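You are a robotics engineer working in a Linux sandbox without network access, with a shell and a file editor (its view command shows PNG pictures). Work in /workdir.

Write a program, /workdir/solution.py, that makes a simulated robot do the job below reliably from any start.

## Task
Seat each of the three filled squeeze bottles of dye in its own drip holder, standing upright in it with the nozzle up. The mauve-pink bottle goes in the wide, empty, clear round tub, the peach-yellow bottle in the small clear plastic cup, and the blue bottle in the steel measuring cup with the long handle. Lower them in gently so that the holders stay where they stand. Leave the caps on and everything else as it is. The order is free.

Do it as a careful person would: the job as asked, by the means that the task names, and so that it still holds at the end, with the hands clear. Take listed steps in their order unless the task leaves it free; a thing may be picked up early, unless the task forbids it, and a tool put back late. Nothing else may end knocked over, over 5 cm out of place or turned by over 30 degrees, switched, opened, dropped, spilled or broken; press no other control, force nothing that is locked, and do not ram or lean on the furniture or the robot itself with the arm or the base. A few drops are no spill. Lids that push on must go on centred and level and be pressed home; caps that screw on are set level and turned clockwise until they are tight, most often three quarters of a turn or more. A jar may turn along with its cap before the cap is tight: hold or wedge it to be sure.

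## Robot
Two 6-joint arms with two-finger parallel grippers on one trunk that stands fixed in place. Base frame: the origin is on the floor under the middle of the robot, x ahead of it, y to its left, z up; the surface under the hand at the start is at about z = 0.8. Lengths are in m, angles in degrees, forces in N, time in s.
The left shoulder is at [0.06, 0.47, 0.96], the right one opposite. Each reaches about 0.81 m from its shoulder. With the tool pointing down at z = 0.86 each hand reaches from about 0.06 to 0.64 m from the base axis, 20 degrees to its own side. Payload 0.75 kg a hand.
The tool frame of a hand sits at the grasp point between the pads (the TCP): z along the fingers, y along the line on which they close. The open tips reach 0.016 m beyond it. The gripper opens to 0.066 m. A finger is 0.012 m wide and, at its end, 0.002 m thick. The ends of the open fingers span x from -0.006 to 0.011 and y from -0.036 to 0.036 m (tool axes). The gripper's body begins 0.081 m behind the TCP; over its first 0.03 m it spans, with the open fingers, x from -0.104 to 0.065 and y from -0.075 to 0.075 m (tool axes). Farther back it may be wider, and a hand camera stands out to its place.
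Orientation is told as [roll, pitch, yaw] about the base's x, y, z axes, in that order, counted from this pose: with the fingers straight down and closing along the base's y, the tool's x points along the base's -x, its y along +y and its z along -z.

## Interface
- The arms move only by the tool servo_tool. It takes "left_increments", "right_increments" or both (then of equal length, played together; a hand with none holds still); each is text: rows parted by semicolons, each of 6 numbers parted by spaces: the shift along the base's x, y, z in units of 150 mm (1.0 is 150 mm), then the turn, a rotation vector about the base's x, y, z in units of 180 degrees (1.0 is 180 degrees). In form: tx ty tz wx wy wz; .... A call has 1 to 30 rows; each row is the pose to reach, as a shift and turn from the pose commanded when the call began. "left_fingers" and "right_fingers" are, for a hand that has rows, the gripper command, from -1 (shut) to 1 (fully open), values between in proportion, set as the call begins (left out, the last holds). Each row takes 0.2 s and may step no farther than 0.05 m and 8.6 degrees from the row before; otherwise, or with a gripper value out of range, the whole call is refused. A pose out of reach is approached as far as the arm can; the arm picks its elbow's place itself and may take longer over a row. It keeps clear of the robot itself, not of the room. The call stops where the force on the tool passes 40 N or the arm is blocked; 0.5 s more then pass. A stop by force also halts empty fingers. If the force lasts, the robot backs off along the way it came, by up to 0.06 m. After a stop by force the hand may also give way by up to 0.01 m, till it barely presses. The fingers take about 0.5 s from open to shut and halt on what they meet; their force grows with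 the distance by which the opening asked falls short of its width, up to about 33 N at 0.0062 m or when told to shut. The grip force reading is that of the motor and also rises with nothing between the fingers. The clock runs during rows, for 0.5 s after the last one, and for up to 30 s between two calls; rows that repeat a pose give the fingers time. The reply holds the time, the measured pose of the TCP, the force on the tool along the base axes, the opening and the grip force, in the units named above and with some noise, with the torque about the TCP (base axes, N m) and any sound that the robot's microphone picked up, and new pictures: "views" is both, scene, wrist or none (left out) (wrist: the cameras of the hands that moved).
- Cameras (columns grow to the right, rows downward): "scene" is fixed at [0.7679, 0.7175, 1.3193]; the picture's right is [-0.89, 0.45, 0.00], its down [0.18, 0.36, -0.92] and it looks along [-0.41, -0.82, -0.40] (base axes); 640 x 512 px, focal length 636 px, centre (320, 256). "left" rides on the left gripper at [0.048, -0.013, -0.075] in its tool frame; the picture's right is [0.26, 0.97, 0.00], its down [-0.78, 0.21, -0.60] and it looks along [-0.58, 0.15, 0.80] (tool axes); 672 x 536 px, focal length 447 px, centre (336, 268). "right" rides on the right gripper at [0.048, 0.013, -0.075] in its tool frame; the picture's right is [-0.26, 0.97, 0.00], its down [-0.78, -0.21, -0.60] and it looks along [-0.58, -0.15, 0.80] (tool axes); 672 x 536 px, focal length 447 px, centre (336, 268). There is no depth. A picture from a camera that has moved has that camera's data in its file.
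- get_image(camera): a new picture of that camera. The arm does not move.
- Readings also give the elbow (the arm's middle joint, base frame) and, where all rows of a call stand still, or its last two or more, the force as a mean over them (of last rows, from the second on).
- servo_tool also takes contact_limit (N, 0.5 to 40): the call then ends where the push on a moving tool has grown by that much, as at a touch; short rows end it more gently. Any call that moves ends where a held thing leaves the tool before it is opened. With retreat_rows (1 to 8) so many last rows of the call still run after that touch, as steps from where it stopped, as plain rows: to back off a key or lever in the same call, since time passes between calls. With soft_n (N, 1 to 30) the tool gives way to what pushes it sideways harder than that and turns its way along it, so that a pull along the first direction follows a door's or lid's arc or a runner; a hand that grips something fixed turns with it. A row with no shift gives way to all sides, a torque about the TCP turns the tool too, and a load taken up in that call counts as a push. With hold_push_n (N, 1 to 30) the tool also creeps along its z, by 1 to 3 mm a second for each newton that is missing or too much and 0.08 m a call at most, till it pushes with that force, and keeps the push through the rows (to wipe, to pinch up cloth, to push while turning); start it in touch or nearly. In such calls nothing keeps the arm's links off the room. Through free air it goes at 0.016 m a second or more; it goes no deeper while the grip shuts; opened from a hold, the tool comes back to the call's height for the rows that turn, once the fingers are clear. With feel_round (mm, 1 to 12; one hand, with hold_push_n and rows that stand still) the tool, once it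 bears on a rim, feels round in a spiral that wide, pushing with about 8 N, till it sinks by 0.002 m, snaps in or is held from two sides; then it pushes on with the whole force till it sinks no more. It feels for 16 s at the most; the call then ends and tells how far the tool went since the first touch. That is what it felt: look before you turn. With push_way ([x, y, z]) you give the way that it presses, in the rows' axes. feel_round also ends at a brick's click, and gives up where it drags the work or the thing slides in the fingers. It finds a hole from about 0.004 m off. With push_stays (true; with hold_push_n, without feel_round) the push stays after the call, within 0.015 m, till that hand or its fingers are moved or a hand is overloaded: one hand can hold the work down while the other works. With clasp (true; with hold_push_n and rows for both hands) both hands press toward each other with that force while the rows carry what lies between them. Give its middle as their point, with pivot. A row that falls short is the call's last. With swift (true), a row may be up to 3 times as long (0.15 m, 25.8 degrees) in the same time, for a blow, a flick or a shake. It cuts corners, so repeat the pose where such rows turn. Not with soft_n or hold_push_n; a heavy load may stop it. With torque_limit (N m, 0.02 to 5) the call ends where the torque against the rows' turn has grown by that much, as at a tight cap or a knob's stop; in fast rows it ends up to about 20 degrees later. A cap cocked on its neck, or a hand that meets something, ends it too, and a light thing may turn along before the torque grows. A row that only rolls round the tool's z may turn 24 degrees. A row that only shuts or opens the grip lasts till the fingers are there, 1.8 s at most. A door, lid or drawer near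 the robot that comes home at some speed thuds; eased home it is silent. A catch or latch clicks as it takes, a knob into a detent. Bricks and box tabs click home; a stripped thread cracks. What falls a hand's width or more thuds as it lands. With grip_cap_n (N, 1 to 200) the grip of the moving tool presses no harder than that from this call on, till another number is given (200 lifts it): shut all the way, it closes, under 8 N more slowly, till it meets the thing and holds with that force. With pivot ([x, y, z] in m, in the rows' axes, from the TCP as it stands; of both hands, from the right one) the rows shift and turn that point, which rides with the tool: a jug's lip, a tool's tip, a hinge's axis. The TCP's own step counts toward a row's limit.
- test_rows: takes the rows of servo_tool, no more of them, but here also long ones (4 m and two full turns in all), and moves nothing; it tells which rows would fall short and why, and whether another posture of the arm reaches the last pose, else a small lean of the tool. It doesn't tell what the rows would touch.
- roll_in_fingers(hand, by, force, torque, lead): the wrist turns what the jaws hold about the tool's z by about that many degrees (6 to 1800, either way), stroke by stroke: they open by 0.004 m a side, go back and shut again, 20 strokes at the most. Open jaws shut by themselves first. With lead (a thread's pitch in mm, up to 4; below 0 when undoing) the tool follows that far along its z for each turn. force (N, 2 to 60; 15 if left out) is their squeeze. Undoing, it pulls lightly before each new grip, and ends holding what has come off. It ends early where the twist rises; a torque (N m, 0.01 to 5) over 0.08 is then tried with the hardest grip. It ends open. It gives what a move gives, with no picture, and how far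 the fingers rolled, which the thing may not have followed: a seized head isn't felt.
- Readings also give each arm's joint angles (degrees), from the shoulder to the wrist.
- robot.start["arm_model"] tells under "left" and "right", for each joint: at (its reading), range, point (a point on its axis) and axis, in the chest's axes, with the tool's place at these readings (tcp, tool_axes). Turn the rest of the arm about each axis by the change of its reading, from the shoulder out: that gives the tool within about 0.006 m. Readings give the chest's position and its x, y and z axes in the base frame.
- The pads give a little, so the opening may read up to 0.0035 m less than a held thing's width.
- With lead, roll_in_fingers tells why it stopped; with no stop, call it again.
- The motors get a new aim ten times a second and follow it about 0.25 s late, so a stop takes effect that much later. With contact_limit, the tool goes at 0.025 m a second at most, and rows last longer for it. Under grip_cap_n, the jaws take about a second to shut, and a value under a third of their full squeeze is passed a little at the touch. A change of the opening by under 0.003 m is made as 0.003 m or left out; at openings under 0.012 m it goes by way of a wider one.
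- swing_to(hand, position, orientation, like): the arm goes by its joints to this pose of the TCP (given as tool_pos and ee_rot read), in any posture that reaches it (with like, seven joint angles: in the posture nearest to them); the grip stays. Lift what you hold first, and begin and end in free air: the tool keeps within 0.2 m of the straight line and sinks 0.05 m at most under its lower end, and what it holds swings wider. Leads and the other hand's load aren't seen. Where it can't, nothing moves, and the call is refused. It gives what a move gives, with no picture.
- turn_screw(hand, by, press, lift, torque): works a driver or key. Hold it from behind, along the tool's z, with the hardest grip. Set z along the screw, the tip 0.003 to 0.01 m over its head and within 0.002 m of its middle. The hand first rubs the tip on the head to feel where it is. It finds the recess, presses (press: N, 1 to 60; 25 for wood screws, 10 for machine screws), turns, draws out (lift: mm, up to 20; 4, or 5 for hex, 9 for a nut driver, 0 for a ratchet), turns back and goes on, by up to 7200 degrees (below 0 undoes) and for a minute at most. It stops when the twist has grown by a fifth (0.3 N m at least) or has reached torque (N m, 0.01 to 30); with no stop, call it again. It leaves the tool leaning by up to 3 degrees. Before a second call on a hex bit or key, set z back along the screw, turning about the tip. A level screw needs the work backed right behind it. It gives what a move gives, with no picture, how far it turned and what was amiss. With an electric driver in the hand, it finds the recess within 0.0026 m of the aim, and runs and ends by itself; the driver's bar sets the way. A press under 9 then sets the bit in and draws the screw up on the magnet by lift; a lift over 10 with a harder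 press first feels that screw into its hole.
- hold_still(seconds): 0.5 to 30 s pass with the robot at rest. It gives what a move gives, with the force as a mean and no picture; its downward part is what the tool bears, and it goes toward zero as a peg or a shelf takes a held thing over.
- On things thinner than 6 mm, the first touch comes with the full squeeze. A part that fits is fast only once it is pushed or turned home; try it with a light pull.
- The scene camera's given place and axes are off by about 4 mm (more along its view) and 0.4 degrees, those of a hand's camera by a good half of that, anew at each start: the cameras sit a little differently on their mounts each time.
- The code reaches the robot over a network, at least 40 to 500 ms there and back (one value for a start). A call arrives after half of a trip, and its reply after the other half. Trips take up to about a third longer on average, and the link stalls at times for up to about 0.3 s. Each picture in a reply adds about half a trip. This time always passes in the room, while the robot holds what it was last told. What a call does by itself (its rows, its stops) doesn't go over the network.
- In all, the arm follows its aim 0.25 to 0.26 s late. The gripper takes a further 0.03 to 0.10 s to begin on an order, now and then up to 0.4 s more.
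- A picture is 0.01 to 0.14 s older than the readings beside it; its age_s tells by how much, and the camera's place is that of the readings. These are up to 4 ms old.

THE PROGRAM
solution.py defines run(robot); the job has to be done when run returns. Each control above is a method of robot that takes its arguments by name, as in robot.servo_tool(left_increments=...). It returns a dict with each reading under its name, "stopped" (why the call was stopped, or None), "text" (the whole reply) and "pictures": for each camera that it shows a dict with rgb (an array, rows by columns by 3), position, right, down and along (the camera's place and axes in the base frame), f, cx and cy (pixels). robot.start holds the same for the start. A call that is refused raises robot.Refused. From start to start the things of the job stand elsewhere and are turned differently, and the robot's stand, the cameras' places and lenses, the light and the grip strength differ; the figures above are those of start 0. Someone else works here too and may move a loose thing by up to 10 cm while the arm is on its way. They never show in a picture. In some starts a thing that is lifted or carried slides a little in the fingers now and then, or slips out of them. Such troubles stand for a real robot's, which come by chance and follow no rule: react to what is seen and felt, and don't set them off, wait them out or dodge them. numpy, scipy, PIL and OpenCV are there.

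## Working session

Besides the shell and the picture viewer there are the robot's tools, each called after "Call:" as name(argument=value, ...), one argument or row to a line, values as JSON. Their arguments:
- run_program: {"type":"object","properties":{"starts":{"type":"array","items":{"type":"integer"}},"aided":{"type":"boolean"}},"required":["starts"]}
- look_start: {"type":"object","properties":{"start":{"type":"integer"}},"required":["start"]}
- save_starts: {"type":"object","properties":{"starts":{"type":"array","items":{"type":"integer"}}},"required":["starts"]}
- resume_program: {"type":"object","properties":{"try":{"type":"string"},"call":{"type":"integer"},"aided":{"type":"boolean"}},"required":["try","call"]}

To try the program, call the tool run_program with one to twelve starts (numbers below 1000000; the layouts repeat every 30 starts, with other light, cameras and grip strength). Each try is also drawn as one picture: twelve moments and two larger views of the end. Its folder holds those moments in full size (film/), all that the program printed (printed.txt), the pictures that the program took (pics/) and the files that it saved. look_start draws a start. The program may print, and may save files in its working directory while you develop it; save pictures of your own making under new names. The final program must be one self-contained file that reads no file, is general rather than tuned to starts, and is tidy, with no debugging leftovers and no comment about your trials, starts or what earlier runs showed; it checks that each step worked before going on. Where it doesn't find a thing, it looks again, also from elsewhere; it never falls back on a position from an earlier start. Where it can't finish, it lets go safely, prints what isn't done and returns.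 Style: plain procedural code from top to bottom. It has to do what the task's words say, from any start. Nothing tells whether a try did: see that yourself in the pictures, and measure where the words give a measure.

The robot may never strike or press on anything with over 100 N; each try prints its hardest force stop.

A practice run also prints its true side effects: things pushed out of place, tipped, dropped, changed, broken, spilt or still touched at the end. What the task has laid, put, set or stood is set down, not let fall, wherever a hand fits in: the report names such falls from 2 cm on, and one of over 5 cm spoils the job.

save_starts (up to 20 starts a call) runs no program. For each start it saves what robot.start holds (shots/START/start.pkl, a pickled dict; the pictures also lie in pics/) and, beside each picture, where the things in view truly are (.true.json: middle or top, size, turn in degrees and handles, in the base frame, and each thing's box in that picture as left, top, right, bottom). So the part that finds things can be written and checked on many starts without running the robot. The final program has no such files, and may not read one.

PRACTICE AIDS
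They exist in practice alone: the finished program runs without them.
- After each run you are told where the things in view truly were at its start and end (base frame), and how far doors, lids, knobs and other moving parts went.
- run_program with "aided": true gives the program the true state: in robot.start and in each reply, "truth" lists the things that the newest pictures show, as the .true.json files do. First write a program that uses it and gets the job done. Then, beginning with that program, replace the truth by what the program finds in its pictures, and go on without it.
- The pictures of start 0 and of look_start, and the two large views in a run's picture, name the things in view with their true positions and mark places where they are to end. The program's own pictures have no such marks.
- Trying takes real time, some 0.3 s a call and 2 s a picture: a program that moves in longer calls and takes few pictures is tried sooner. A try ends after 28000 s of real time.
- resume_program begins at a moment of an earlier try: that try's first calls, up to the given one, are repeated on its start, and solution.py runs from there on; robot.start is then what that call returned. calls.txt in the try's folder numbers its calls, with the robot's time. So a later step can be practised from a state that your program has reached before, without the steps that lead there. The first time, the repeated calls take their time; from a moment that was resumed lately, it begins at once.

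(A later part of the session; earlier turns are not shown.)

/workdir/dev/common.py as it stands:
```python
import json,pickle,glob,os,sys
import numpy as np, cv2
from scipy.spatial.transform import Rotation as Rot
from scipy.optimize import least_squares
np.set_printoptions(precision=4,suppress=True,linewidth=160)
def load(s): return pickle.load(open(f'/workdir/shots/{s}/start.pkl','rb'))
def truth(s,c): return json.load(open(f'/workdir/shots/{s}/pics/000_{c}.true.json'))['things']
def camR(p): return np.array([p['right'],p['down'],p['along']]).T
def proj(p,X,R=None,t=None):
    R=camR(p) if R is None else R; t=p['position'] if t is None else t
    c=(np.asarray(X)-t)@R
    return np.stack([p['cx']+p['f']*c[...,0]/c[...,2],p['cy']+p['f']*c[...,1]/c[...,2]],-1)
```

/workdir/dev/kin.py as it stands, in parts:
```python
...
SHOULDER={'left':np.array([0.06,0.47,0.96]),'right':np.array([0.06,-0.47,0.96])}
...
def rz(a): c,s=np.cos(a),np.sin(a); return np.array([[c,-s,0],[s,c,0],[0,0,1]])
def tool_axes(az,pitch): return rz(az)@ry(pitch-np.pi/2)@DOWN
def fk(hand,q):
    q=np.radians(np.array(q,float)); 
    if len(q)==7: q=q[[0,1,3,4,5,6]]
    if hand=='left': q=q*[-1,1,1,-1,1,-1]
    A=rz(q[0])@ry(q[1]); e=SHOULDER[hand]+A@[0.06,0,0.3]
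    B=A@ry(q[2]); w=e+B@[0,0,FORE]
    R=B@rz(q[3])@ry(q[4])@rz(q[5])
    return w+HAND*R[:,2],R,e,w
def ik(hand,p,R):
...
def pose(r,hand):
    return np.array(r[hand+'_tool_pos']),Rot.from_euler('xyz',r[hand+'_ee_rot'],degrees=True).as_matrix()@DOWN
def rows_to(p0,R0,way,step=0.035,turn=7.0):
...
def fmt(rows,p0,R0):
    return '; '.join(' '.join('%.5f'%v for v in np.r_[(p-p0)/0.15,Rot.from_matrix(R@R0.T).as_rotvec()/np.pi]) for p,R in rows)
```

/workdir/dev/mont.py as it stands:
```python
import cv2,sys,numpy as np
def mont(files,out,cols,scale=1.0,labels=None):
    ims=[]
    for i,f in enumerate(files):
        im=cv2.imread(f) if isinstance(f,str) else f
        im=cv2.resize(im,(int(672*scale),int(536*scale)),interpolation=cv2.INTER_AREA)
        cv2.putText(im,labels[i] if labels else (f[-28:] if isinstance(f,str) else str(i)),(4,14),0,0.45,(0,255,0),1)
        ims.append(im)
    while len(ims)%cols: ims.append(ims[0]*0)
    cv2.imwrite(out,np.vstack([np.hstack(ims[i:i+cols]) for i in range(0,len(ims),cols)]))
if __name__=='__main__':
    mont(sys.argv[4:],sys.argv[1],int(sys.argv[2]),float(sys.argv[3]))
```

View /workdir/runs/002_start3/film.png

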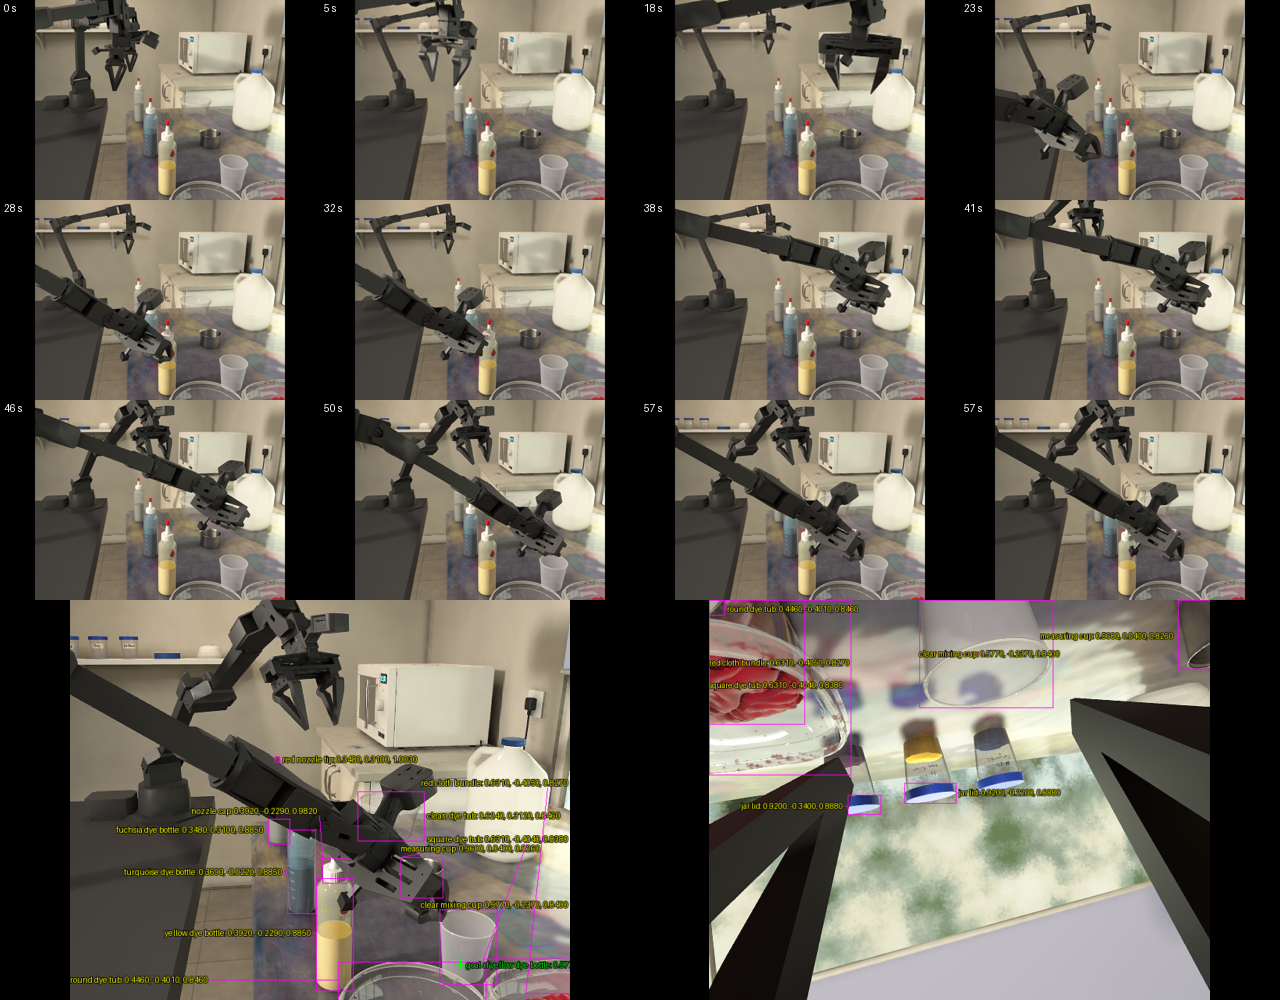

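```bash
cd /workdir; python3 -c "
import pickle
L=pickle.load(open('runs/002_start3/log.pkl','rb'))
for t,r in L:
    txt=[l for l in r['text'].split('\n') if not l.startswith(('left_','right_','chest','clock'))]
    print(t,txt,[k for k in r if not k.startswith(('left_','right_','chest','clock'))][:9])
print(L[11][1]['truth'])
" | cut -c1-900
python3 dev/mont.py view/a.png 3 0.9 runs/002_start3/pics/0{02,06,08,13,14,15}_right.png runs/002_start3/pics/0{01,20,21}_left.png
```

```text
start [] ['stopped', 'text', 'truth', 'pictures', 'arm_model']
look ["left joints allow a turn about the tool's z of: [170.0, -170.0]"] ['stopped', 'text', "left joints allow a turn about the tool's z of", 'truth', 'pictures']
look ["right joints allow a turn about the tool's z of: [170.0, -170.0]"] ['stopped', 'text', "right joints allow a turn about the tool's z of", 'truth', 'pictures']
look ["right joints allow a turn about the tool's z of: [170.0, -170.0]"] ['stopped', 'text', "right joints allow a turn about the tool's z of", 'truth', 'pictures']
look ["right joints allow a turn about the tool's z of: [170.0, -170.0]"] ['stopped', 'text', "right joints allow a turn about the tool's z of", 'truth', 'pictures']
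look ["right joints allow a turn about the tool's z of: [170.0, -170.0]"] ['stopped', 'text', "right joints allow a turn about the tool's z of", 'truth', 'pictures']
look ["right joints allow a turn about the tool's z of: [170.0, -170.0]"] ['stopped', 'text', "right joints allow a turn about the tool's z of", 'truth', 'pictures']
look ["right joints allow a turn about the tool's z of: [130.0, -220.0]"] ['stopped', 'text', "right joints allow a turn about the tool's z of", 'truth', 'pictures']
look ["right joints allow a turn about the tool's z of: [220.0, -130.0]"] ['stopped', 'text', "right joints allow a turn about the tool's z of", 'truth', 'pictures']
look ["right joints allow a turn about the tool's z of: [170.0, -170.0]"] ['stopped', 'text', "right joints allow a turn about the tool's z of", 'truth', 'pictures']
pre1 ["right joints allow a turn about the tool's z of: [180.0, -170.0]"] ['stopped', 'text', "right joints allow a turn about the tool's z of", 'truth', 'pictures']
pre2 ["right joints allow a turn about the tool's z of: [230.0, -190.0]"] ['stopped', 'text', "right joints allow a turn about the tool's z of", 'truth', 'pictures']
pre3 ["right hand out of reach, approached as far as the arm can: row 1 (row 1: the arm can't take that pose from this posture; short by 0.009 m and 0.0 degrees)", "right joints allow a turn about the tool's z of: [320.0, -200.0]"] ['stopped', 'text', 'right hand out of reach, approached as far as the arm can', "right joints allow a turn about the tool's z of", 'truth', 'pictures']
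at ["right joints allow a turn about the tool's z of: [350.0, -170.0]"] ['stopped', 'text', "right joints allow a turn about the tool's z of", 'truth', 'pictures']
shut ["right joints allow a turn about the tool's z of: [350.0, 0.0]"] ['stopped', 'text', "right joints allow a turn about the tool's z of", 'truth', 'pictures']
lift ["right joints allow a turn about the tool's z of: [170.0, -170.0]"] ['stopped', 'text', "right joints allow a turn about the tool's z of", 'truth', 'pictures']
over ["right joints allow a turn about the tool's z of: [180.0, -170.0]"] ['stopped', 'text', "right joints allow a turn about the tool's z of", 'truth', 'pictures']
obs ["left joints allow a turn about the tool's z of: [170.0, -170.0]"] ['stopped', 'text', "left joints allow a turn about the tool's z of", 'truth', 'pictures']
obs ['left hand out of reach, approached as far as the arm can: row 7 (row 7: the arm is stretched; short by 0.015 m and 1.0 degrees)', "left joints allow a turn about the tool's z of: [170.0, -170.0]"] ['stopped', 'text', 'left hand out of reach, approached as far as the arm can', "left joints allow a turn about the tool's z of", 'truth', 'pictures']
down ["right joints allow a turn about the tool's z of: [180.0, -170.0]"] ['stopped', 'text', "right joints allow a turn about the tool's z of", 'truth', 'pictures']
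down ["right joints allow a turn about the tool's z of: [200.0, -170.0]"] ['stopped', 'text', "right joints allow a turn about the tool's z of", 'truth', 'pictures']
obs ['taken'] ['stopped', 'text', 'taken', 'truth', 'pictures']
open ["right joints allow a turn about the tool's z of: [190.0, -170.0]"] ['stopped', 'text', "right joints allow a turn about the tool's z of", 'truth', 'pictures']
back ["right joints allow a turn about the tool's z of: [180.0, -180.0]"] ['stopped', 'text', "right joints allow a turn about the tool's z of", 'truth', 'pictures']
[{'name': 'yellow dye bottle', 'centre': [0.392, -0.229, 0.885], 'size': [0.049, 0.049, 0.17], 'yaw': -13.0, 'tilt': 0, 'foot_top_z': [0.8, 0.97]}, {'name': 'clear mixing cup', 'centre': [0.577, -0.237, 0.84], 'size': [0.074, 0.074, 0.08], 'yaw': -131.0, 'tilt': 0, 'foot_top_z': [0.8, 0.88]}, {'name': 'fuchsia dye bottle', 'centre': [0.348, 0.31, 0.885], 'size': [0.049, 0.049, 0.17], 'yaw': -10.0, 'tilt': 0, 'foot_top_z': [0.8, 0.97]}, {'name': 'clean dye tub', 'centre': [0.624, 0.312, 0.846], 'size': [0.147, 0.147, 0.092], 'yaw': -84.0, 'tilt': 0, 'foot_top_z': [0.8, 0.892]}, {'name': 'turquoise dye bottle', 'centre': [0.369, -0.022, 0.885], 'size': [0.049, 0.049, 0.17], 'yaw': -70.0, 'tilt': 0, 'foot_top_z': [0.8, 0.97]}, {'name': 'measuring cup', 'centre': [0.568, 0.04, 0.826], 'size': [0.165, 0.078, 0.052], 'yaw': 140.0, 'tilt': 0, 'foot_top_z': [0.8, 0.852], 'handles': [[0.531, 0.07
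```

View /workdir/view/a.png

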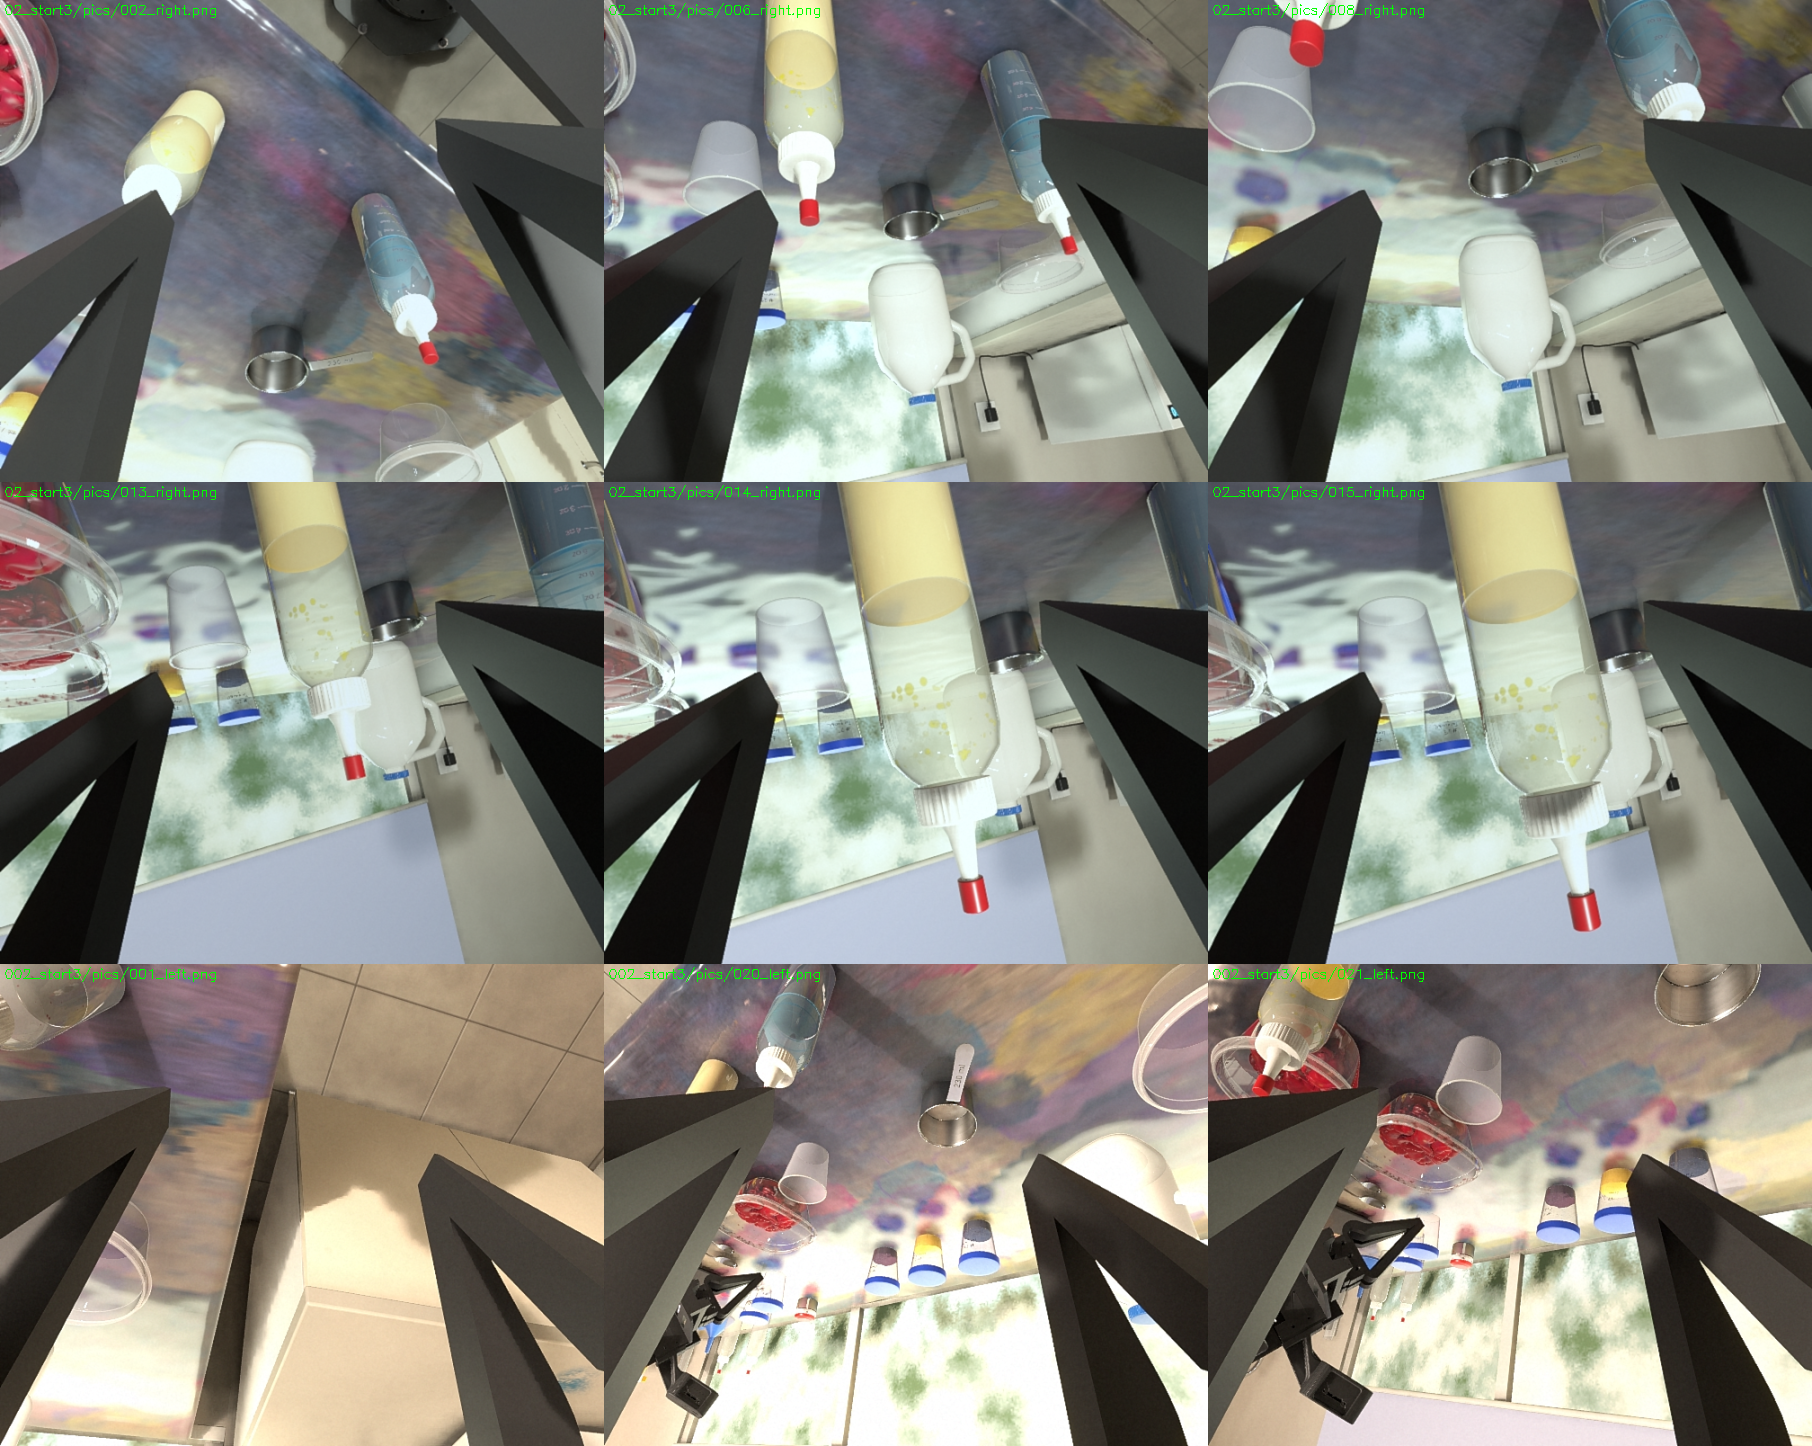

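```bash
cd /workdir; cat > dev/vis0.py <<'E'
from common import *
from kin import *
# shapes: walls = [(r0,h0,r1,h1)], rings = [(r,h,part,kind)]
SH={
'bottle':dict(walls=[(0.0245,0.006,0.0245,0.138,14),(0.016,0.160,0.016,0.171,2),(0.005,0.198,0.005,0.208,2)],rings=[(0.024,0.001,'low','edge',12),(0.005,0.209,'high','edge',6)]),
'cup':dict(walls=[(0.0275,0.004,0.035,0.074,7)],rings=[(0.036,0.079,'all','line',32),(0.027,0.0005,'low','edge',16)]),
'steel':dict(walls=[(0.035,0.004,0.037,0.046,5)],rings=[(0.038,0.051,'all','line',32),(0.035,0.0005,'low','edge',16)]),
'tub':dict(walls=[(0.051,0.004,0.065,0.07,7)],rings=[(0.0735,0.088,'all','edge',48),(0.050,0.0005,'low','edge',24)]),
}
def outline(shape,base,axis,eye):
    a=axis/np.linalg.norm(axis); d=eye-base; H=d@a; u=d-H*a; D=np.linalg.norm(u); u=u/D; v=np.cross(a,u)
    P=[];Tn=[];K=[];O=[]
    for r0,h0,r1,h1,n in shape['walls']:
        k=(r1-r0)/(h1-h0); c=(r0+k*(H-h0))/D
        if abs(c)>=1: continue
        for s in(-1,1):
            e=c*u+s*np.sqrt(1-c*c)*v; t=np.linspace(0,1,n)[:,None]
            P.append(base+(r0+(r1-r0)*t)*e+(h0+(h1-h0)*t)*a); Tn.append(np.tile(-s*(a+k*e),(n,1))); K+=[0]*n
    for r,h,part,kind,n in shape['rings']:
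        t=(np.arange(n)+.5)*2*np.pi/n
        if part!='all':
            near=(H>h)==(part=='low')
            t=np.linspace(-1.2,1.2,n//2+1)+(0 if near else np.pi)
        e=np.cos(t)[:,None]*u+np.sin(t)[:,None]*v
        P.append(base+r*e+h*a); Tn.append(np.cross(a,e)*(1 if H>h else -1)); K+=[int(kind=='line')]*len(t)
    return np.vstack(P),np.vstack(Tn),np.array(K)
def objects(T):
    out=[]
    for t in T:
        n=t['name']
        if n.endswith('dye bottle'): out.append(('bottle',np.array([*t['centre'][:2],t['centre'][2]-0.085]),n))
        if n=='clear mixing cup': out.append(('cup',np.array([*t['centre'][:2],0.8]),n))
        if n in('clean dye tub','round dye tub'): out.append(('tub',np.array([*t['centre'][:2],0.8]),n))
        if n=='measuring cup':
            a=np.radians(t['yaw']); out.append(('steel',np.array([t['centre'][0]-0.0433*np.cos(a),t['centre'][1]-0.0433*np.sin(a),0.8]),n))
    return out
def feats(rgb):
    im=cv2.GaussianBlur(rgb.astype(np.float32),(0,0),0.8)
    gx=cv2.Sobel(im,-1,1,0)/8; gy=cv2.Sobel(im,-1,0,1)/8
    g=cv2.GaussianBlur(rgb.astype(np.float32).mean(2),(0,0),1.1)
    J=np.dstack([(gx*gx).mean(2),(gx*gy).mean(2),(gy*gy).mean(2)])
    Hs=np.dstack([cv2.Sobel(g,-1,2,0)/4,cv2.Sobel(g,-1,1,1)/4,cv2.Sobel(g,-1,0,2)/4])
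    return J,Hs
def samp(M,uv):
    sh=uv.shape[:-1]; uv=uv.reshape(-1,2).astype(np.float32); n=len(uv); pad=(-n)%1000
    uv=np.vstack([uv,np.zeros((pad,2),np.float32)]).reshape(-1,1000,2)
    return cv2.remap(M,uv-0.5,None,cv2.INTER_LINEAR,borderValue=0).reshape(n+pad,-1)[:n].reshape(*sh,-1)
def resp(F,uv,n,K):
    J=samp(F[0],uv);H=samp(F[1],uv)
    q=np.stack([n[...,0]**2,2*n[...,0]*n[...,1],n[...,1]**2],-1)
    a=(J*q).sum(-1); e=np.sqrt(np.maximum(a,0))-np.sqrt(np.maximum(J[...,0]+J[...,2]-a,0))
    l=-(H*q).sum(-1); l=2*(l-np.abs(-H[...,0]-H[...,2]-l))
    return np.where(K==1,l,e)
def prj(p,P,Tn,R,t):
    uv=proj(p,P,R,t); d=proj(p,P+1e-4*Tn,R,t)-uv; d/=np.linalg.norm(d,axis=-1,keepdims=True)
    return uv,np.stack([d[...,1],-d[...,0]],-1)
UP=np.array([0,0,1.])
def draw(p,obs,R,t,S=3):
    im=cv2.resize(p['rgb'][...,::-1],None,fx=S,fy=S,interpolation=cv2.INTER_CUBIC)
    for k,b,_ in obs:
        P,Tn,K=outline(SH[k],b,UP,t)
        if (((P-t)@R[:,2])<0.02).any(): continue
        for u in proj(p,P,R,t): cv2.circle(im,(int(u[0]*S),int(u[1]*S)),1,(0,255,0),-1)
    return im
def fitcam(p,obs,wrist=True,R0=None,t0=None,wide=True):
    F=feats(p['rgb']); R=camR(p) if R0 is None else R0; t=np.array(p['position']) if t0 is None else t0
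    Rr=camR(p); tr=np.array(p['position'])
    def model(t,R):
        L=[outline(SH[k],b,UP,t) for k,b,_ in obs]
        P,Tn,K=[np.concatenate(x) for x in zip(*L)]
        uv=proj(p,P,R,t); ok=(((P-t)@R[:,2])>0.04)&(uv[:,0]>-30)&(uv[:,0]<700)&(uv[:,1]>-30)&(uv[:,1]<560)
        return P[ok],Tn[ok],K[ok]
    P,Tn,K=model(t,R)
    if len(P)<30: return R,t,0,None
    def score(X):
        Rs=R@Rot.from_rotvec(X[:,:3]).as_matrix(); ts=t+X[:,3:]
        def pp(Q):
            c=np.einsum('nij,njk->nik',Q[None]-ts[:,None],Rs); return np.array([p['cx'],p['cy']])+p['f']*c[...,:2]/c[...,2:]
        uv=pp(P); d=pp(P+1e-4*Tn)-uv; d/=np.linalg.norm(d,axis=-1,keepdims=True)
        e=np.maximum(resp(F,uv,np.stack([d[...,1],-d[...,0]],-1),K),0); return (e/(e+3)).mean(1)
    if wide:
        rng=np.random.default_rng(0)
        sig=np.r_[[np.radians(2.5 if wrist else .4)]*3,[0.005]*3]
        X=rng.normal(size=(12000 if wrist else 2000,6))*sig; s=np.concatenate([score(X[i:i+2000]) for i in range(0,len(X),2000)])
        for it in range(8):
            o=np.argsort(-s)[:40]; X=X[o]; s=s[o]
            Y=np.repeat(X,40,0)+rng.normal(size=(1600,6))*sig*0.3*0.7**it
            X=np.vstack([X,Y]); s=np.r_[s,score(Y)]
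        x=X[s.argmax()]; R=R@Rot.from_rotvec(x[:3]).as_matrix(); t=t+x[3:]
    for reach in(4,3,2,2):
        P,Tn,K=model(t,R); uv,n=prj(p,P,Tn,R,t); o=np.arange(-reach,reach+.01,.25)
        e=resp(F,uv[:,None]+o[None,:,None]*n[:,None],np.repeat(n[:,None],len(o),1),K[:,None])
        j=(e*np.exp(-(o/reach)**2)).argmax(1); E=e[np.arange(len(j)),j]; ok=(E>1.5)&(j>0)&(j<len(o)-1)
        tg=uv+o[j][:,None]*n
        def f(x):
            R1=R@Rot.from_rotvec(x[:3]).as_matrix()
            r=((proj(p,P,R1,t+x[3:])-tg)*n).sum(1)[ok]
            return np.r_[r/0.7,(t+x[3:]-tr)/0.02,Rot.from_matrix(Rr.T@R1).as_rotvec()/0.1]
        sol=least_squares(f,np.zeros(6),loss='soft_l1',x_scale=0.01); x=sol.x; R=R@Rot.from_rotvec(x[:3]).as_matrix(); t=t+x[3:]
    return R,t,score(np.zeros((1,6)))[0],np.sqrt(np.diag(np.linalg.inv(sol.jac.T@sol.jac)))
E
cat > dev/t3.py <<'E'
from vis0 import *
ims=[]
for s in (3,5):
    st=load(s); p=st['pictures']['scene']; obs=objects(truth(s,'scene'))
    R,t,sc,sd=fitcam(p,obs,False); print(t-p['position'],Rot.from_matrix(camR(p).T@R).as_rotvec(degrees=True),sc)
    ims.append(draw(p,obs,R,t))
cv2.imwrite('view/a.png',np.hstack([ims[0][570:1515,660:1620],ims[1][570:1515,570:1820]]))
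E
python3 dev/t3.py
```

```text
[0.0038 0.0047 0.0048] [-0.0181 -0.337   0.1258] 0.6051288672768288
[-0.0029 -0.0046 -0.0022] [ 0.3677  0.5477 -0.6107] 0.6447850867367997
```

View /workdir/view/a.png

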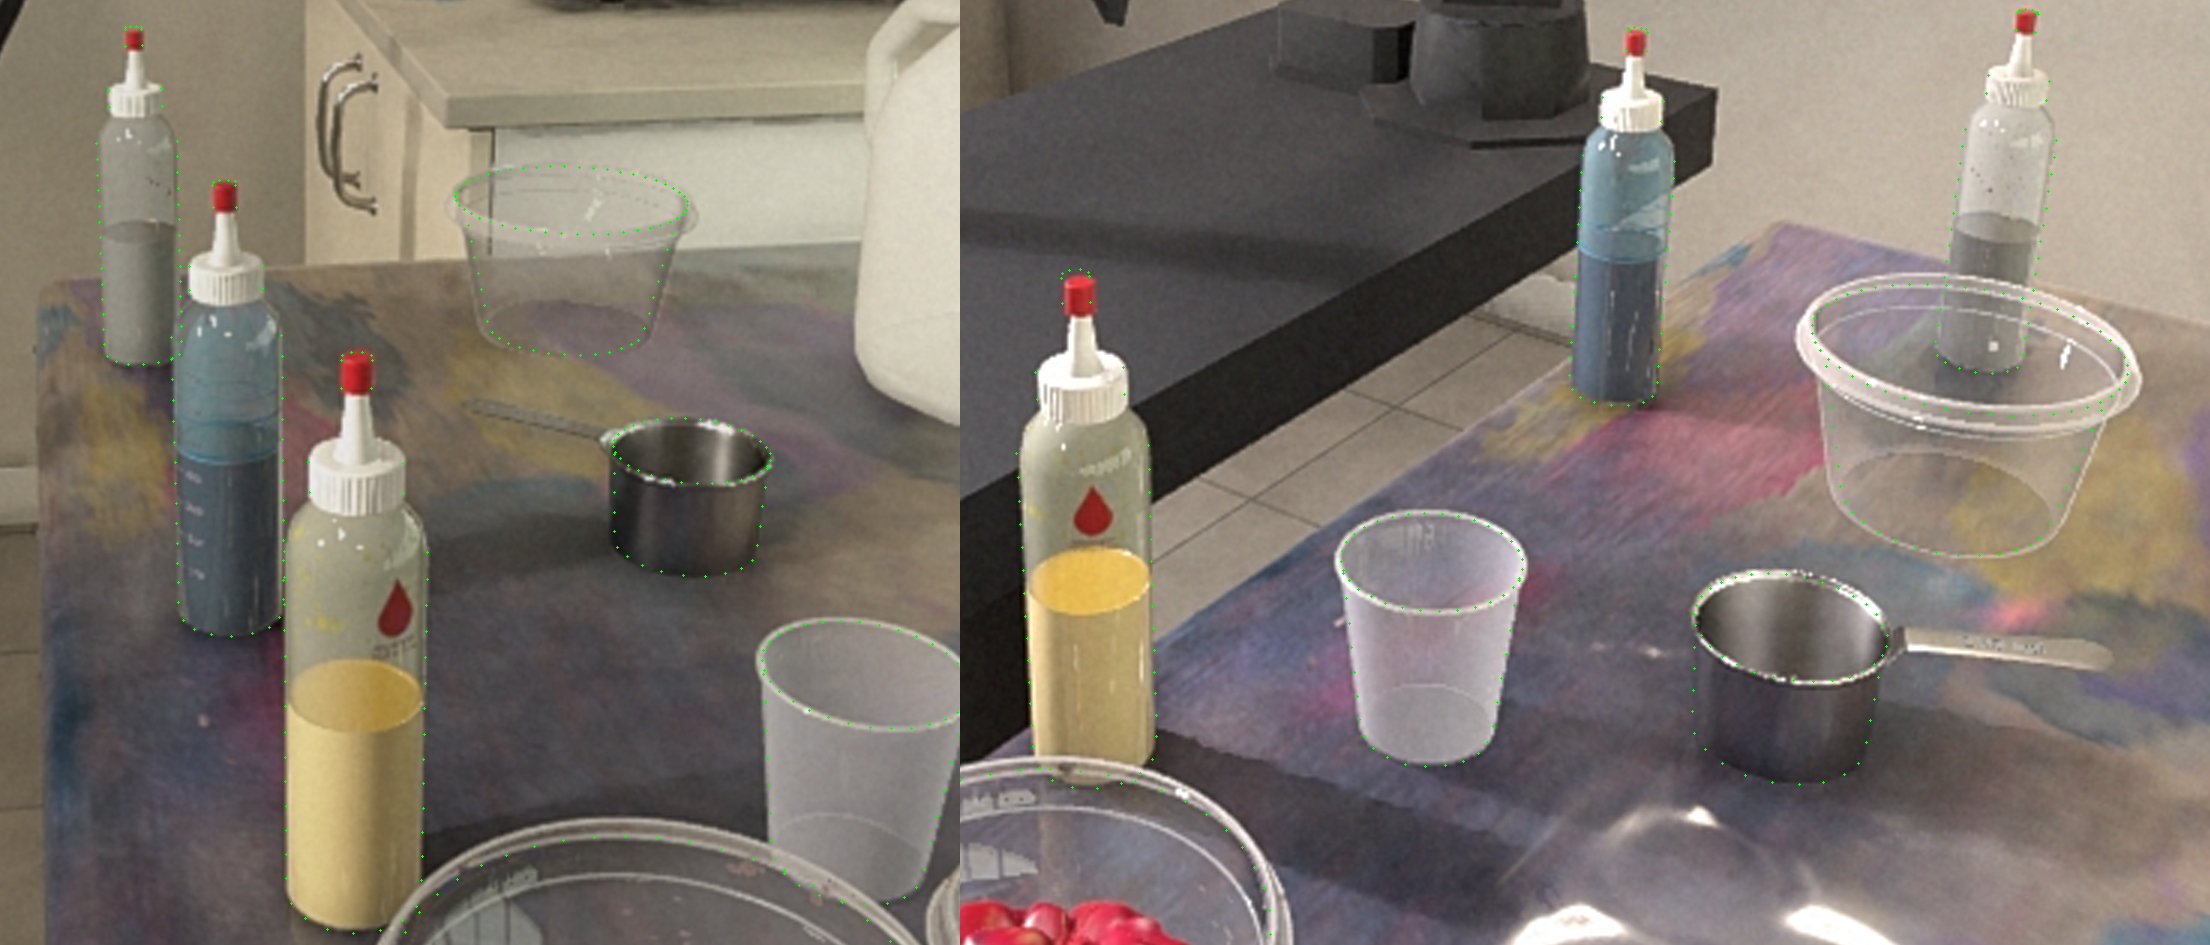

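```bash
cd /workdir; cat > dev/t4.py <<'E'
from vis0 import *
from mont import mont
L=pickle.load(open('runs/002_start3/log.pkl','rb'))
obs=objects(L[0][1]['truth']); ims=[]
for h in('right','left'):
  for tag,r in L:
    p=r['pictures'].get(h)
    if p is None or h+'_tool_pos' not in r: continue
    R,t,sc,sd=fitcam(p,obs)
    if sd is None: continue
    P,Rt,e,w=fk(h,r[h+'_joint angles']); dR=R@camR(p).T
    tcp=t+dR@(P-p['position']); az=np.arctan2(*(w-SHOULDER[h])[1::-1]); A=rz(az)
    print(h[0],tag,np.array(r[h+'_joint angles'])[[0,1,3,4,5,6]],'rot(arm)',(A.T@Rot.from_matrix(dR).as_rotvec(degrees=True)).round(1),'tcp',(A.T@(tcp-P)*1000).round(1),'wr',(A.T@(t+dR@(w-p['position'])-w)*1000).round(1),'%.2f'%sc,np.degrees(sd[:3]).max().round(2))
    ims.append(draw(p,obs,R,t,1))
mont(ims[:12],'view/a.png',4,0.75)
E
python3 dev/t4.py
```

```text
r start [59.7  9.4 72.7  0.  98.6 59.6] rot(arm) [3.5 1.5 2.6] tcp [-3.1 -6.  -3.8] wr [  2.4 -18.   -4.3] 0.46 0.06
r look [ 49.7   1.   77.8   0.3 102.5   0. ] rot(arm) [2.9 1.4 2.6] tcp [-2.9 -0.2 -7.6] wr [  2.2 -10.1  -8. ] 0.42 0.06
r look [ 48.8 -27.8 103.8   0.4 104.5  -0.9] rot(arm) [2.9 1.5 2.8] tcp [-3.9  2.3 -4.9] wr [ 1.7 -7.5 -5.3] 0.49 0.05
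r look [ 29.6 -28.8 105.5   0.4  88.6  -1. ] rot(arm) [2.  1.8 2.8] tcp [ 1.9  2.3 -7.3] wr [ 8.2 -6.9 -6. ] 0.51 0.06
r look [ 44.6 -29.5 117.9   0.6  62.5  -0.6] rot(arm) [1.4 2.  2.1] tcp [ 4.3 -0.7 -5.7] wr [10.7 -8.3 -2.5] 0.49 0.04
r look [ 44.6 -11.2  99.7   0.7  62.3  -0.6] rot(arm) [1.4 1.8 2.2] tcp [ 3.  -2.2 -7.4] wr [  8.7 -10.1  -4.6] 0.44 0.04
r look [ 76.2   9.6  67.9 -14.1  88.9  44.4] rot(arm) [2.6 2.6 2.4] tcp [-1.5 -7.8 -7.5] wr [  5.1 -18.2  -3.6] 0.47 0.06
r look [ 14.1   9.3  68.8  14.3  88.6 -44.4] rot(arm) [2.1 1.2 3.3] tcp [ 4.5  2.4 -7.9] wr [11.5 -6.9 -9. ] 0.44 0.08
r look [ 34.3 -52.2 126.9   0.7  70.9  -1.1] rot(arm) [1.  1.4 2.3] tcp [ 2.   3.9 -7.1] wr [ 6.2 -3.2 -4.6] 0.44 0.05
r pre1 [ 35.8 -41.2 152.8   1.5  18.4  -1.5] rot(arm) [0.9 2.  0.2] tcp [ 7.8 -3.2 -5. ] wr [12.3 -5.8  0.1] 0.38 0.04
r pre2 [ 35.9 -22.1 151.3   5.7   1.7  -5.8] rot(arm) [-0.2  1.5  0.2] tcp [ 4.  -0.5 -7.8] wr [ 7.4 -0.4 -4. ] 0.38 0.05
r pre3 [ 35.9 -19.4 149.7   7.5   0.6  -7.5] rot(arm) [ 0.1  1.4 -0.4] tcp [ 4.3 -0.7 -8.6] wr [ 7.7  0.1 -4.9] 0.37 0.06
r at [ 36.  -11.7 142.3   6.4   0.3  -6.5] rot(arm) [ 0.1  2.  -0.4] tcp [ 5.2 -2.2 -6.5] wr [ 9.9 -1.5 -1.3] 0.31 0.1
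r shut [ 36.  -11.6 141.8   7.4   0.6  -7.5] rot(arm) [ 0.5  2.  -0.3] tcp [ 7.4 -1.8 -6.3] wr [12.1 -2.1 -1.1] 0.40 0.12
r lift [ 35.6 -21.4 128.4   1.9  25.1  -2. ] rot(arm) [0.4 2.1 0.8] tcp [ 8.8 -4.4 -6.9] wr [13.9 -7.3 -1.6] 0.48 0.04
r down [ 23.2  15.8 109.   13.4   5.9 -14.3] rot(arm) [ 0.6  1.6 -0.6] tcp [ 9.6 -4.9 -8.9] wr [13.2 -4.9 -4.8] 0.57 5.0
r open [ 23.2  15.8 109.   13.4   6.3 -14.6] rot(arm) [ 0.6  1.6 -0.6] tcp [ 9.3 -5.  -9.1] wr [12.9 -4.8 -5.1] 0.50 4.99
r back [ 23.3  -0.2 124.6   3.6   6.4  -3.8] rot(arm) [ 0.8  3.3 -0.7] tcp [ 7.5 -3.2 -3.7] wr [15.3 -3.3  4.8] 0.48 0.25
l start [50.   6.6 76.4  0.  97.8 49.9] rot(arm) [1.7 0.5 0.6] tcp [ 0.5  0.2 -1.2] wr [ 2.3 -5.8 -1.3] 0.48 0.07
l look [  0.4 -18.5  97.5   0.1 102.1   0.2] rot(arm) [ 0.1 -0.5 -0.1] tcp [-3.9  9.2 -9.1] wr [-5.6  8.8 -9.1] 0.39 0.19
l obs [49.5  1.1 63.   0.3 96.8 -0.2] rot(arm) [1.5 1.5 0.9] tcp [4.3 0.1 5.2] wr [ 9.3 -6.   6.8] 0.43 0.1
l obs [53.7 41.9 12.9  0.2 97.2  0.2] rot(arm) [0.7 0.7 1. ] tcp [-0.5  2.1 -2.5] wr [ 1.6 -1.9 -1.5] 0.51 0.08
```

View /workdir/view/a.png

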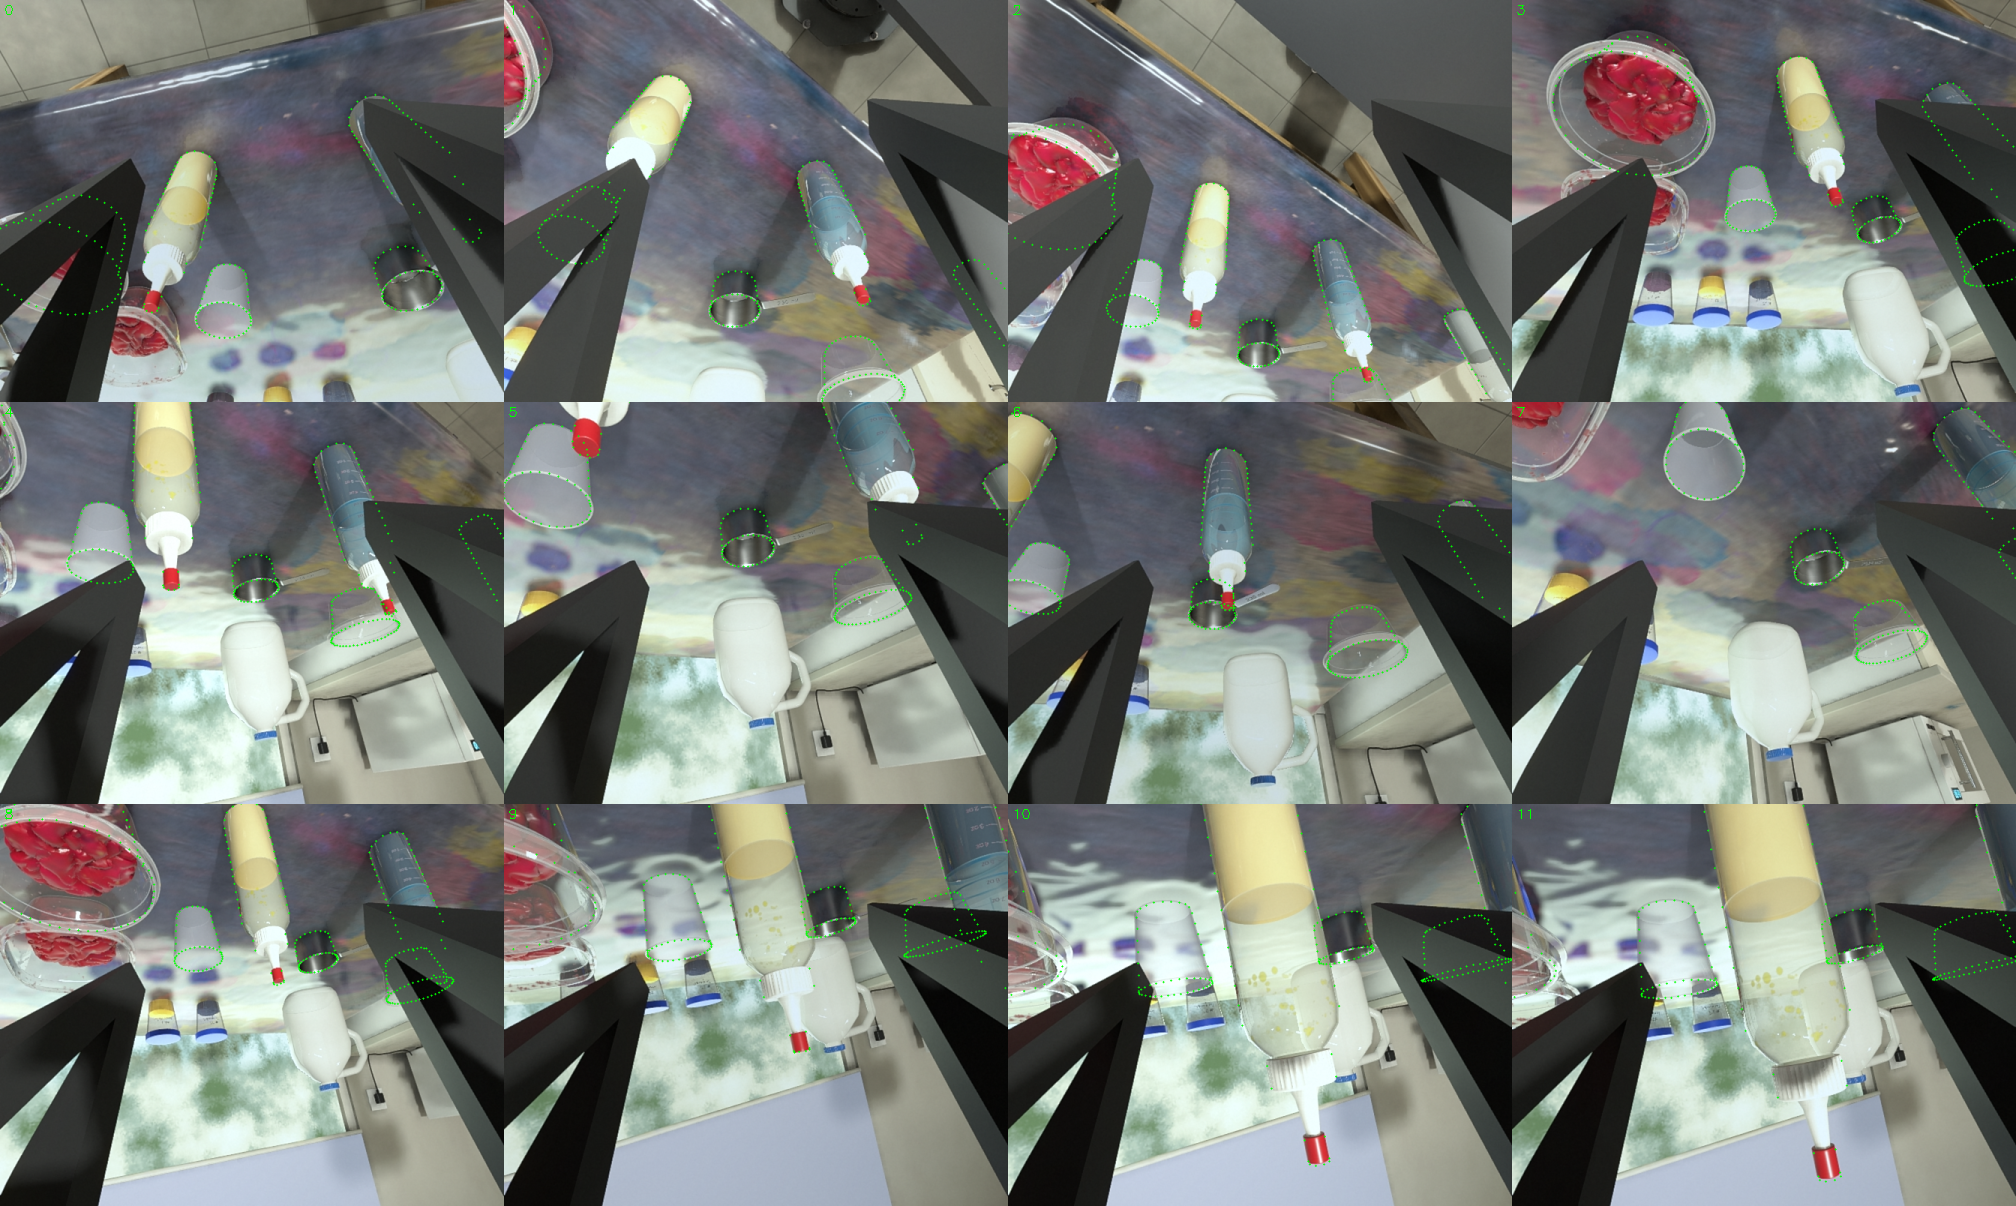

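```bash
cd /workdir; cat > dev/exp2.py <<'E'
import pickle
def run(robot):
    LOG=[('start',None,None,robot.start)]
    rng=np.random.default_rng(1)
    cmd={h:(pose(robot.start,h)[0],tool_axes(0,np.pi/2)) for h in SHOULDER}
    def go(h,way,tag,views='none',step=0.04,**kw):
        p0,R0=cmd[h]
        rows=rows_to(p0,R0,way,step)
        while rows:
            part,rows=rows[:30],rows[30:]
            r=robot.servo_tool(**{h+'_increments':fmt(part,*cmd[h])},views=views if not rows else 'none',**kw)
            cmd[h]=part[-1]
            if 'out of reach' in r['text'] or r['stopped']: print(r['text']); cmd[h]=pose(r,h); tag='bad'
        LOG.append((tag,h,cmd[h],r))
        return r
    def polar(h,az,rad,z,pitch,daz=0):
        az=np.radians(az)*(1 if h=='right' else -1); p=SHOULDER[h]+[rad*np.cos(az),rad*np.sin(az),0]; p[2]=z
        return p,tool_axes(az+np.radians(daz),np.radians(pitch))
    for h in SHOULDER: go(h,[polar(h,0,0.25,1.14,80)],'park')
    for h in SHOULDER:
        n=0
        while n<14:
            az=rng.uniform(10,70); 
            a=polar(h,az,rng.uniform(.15,.55),rng.uniform(1.09,1.22),rng.uniform(55,95),rng.uniform(-25,25)+(az-40)*(-1 if h=='right' else 1))
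            q=ik(h,*a)
            if q is None or q[2]<35 or q[4]>120 or q[1]<-65: continue
            go(h,[a],'look','wrist'); n+=1
        a=polar(h,30,0.55,1.1,50,20); go(h,[a],'big')
        for ax in range(3):
            for d in [3,6,9,12,9,6,3,0,-3,-6,-3,0]:
                go(h,[(a[0]+np.eye(3)[ax]*d/1000,a[1])],'small')
        for k in range(4): LOG.append(('wait',h,cmd[h],robot.hold_still(seconds=2)))
        go(h,[polar(h,0,0.25,1.14,80)],'park')
    pickle.dump(LOG,open('log.pkl','wb'))
E
cat dev/kin.py dev/exp2.py > solution.py
```

```text
(no output)
```

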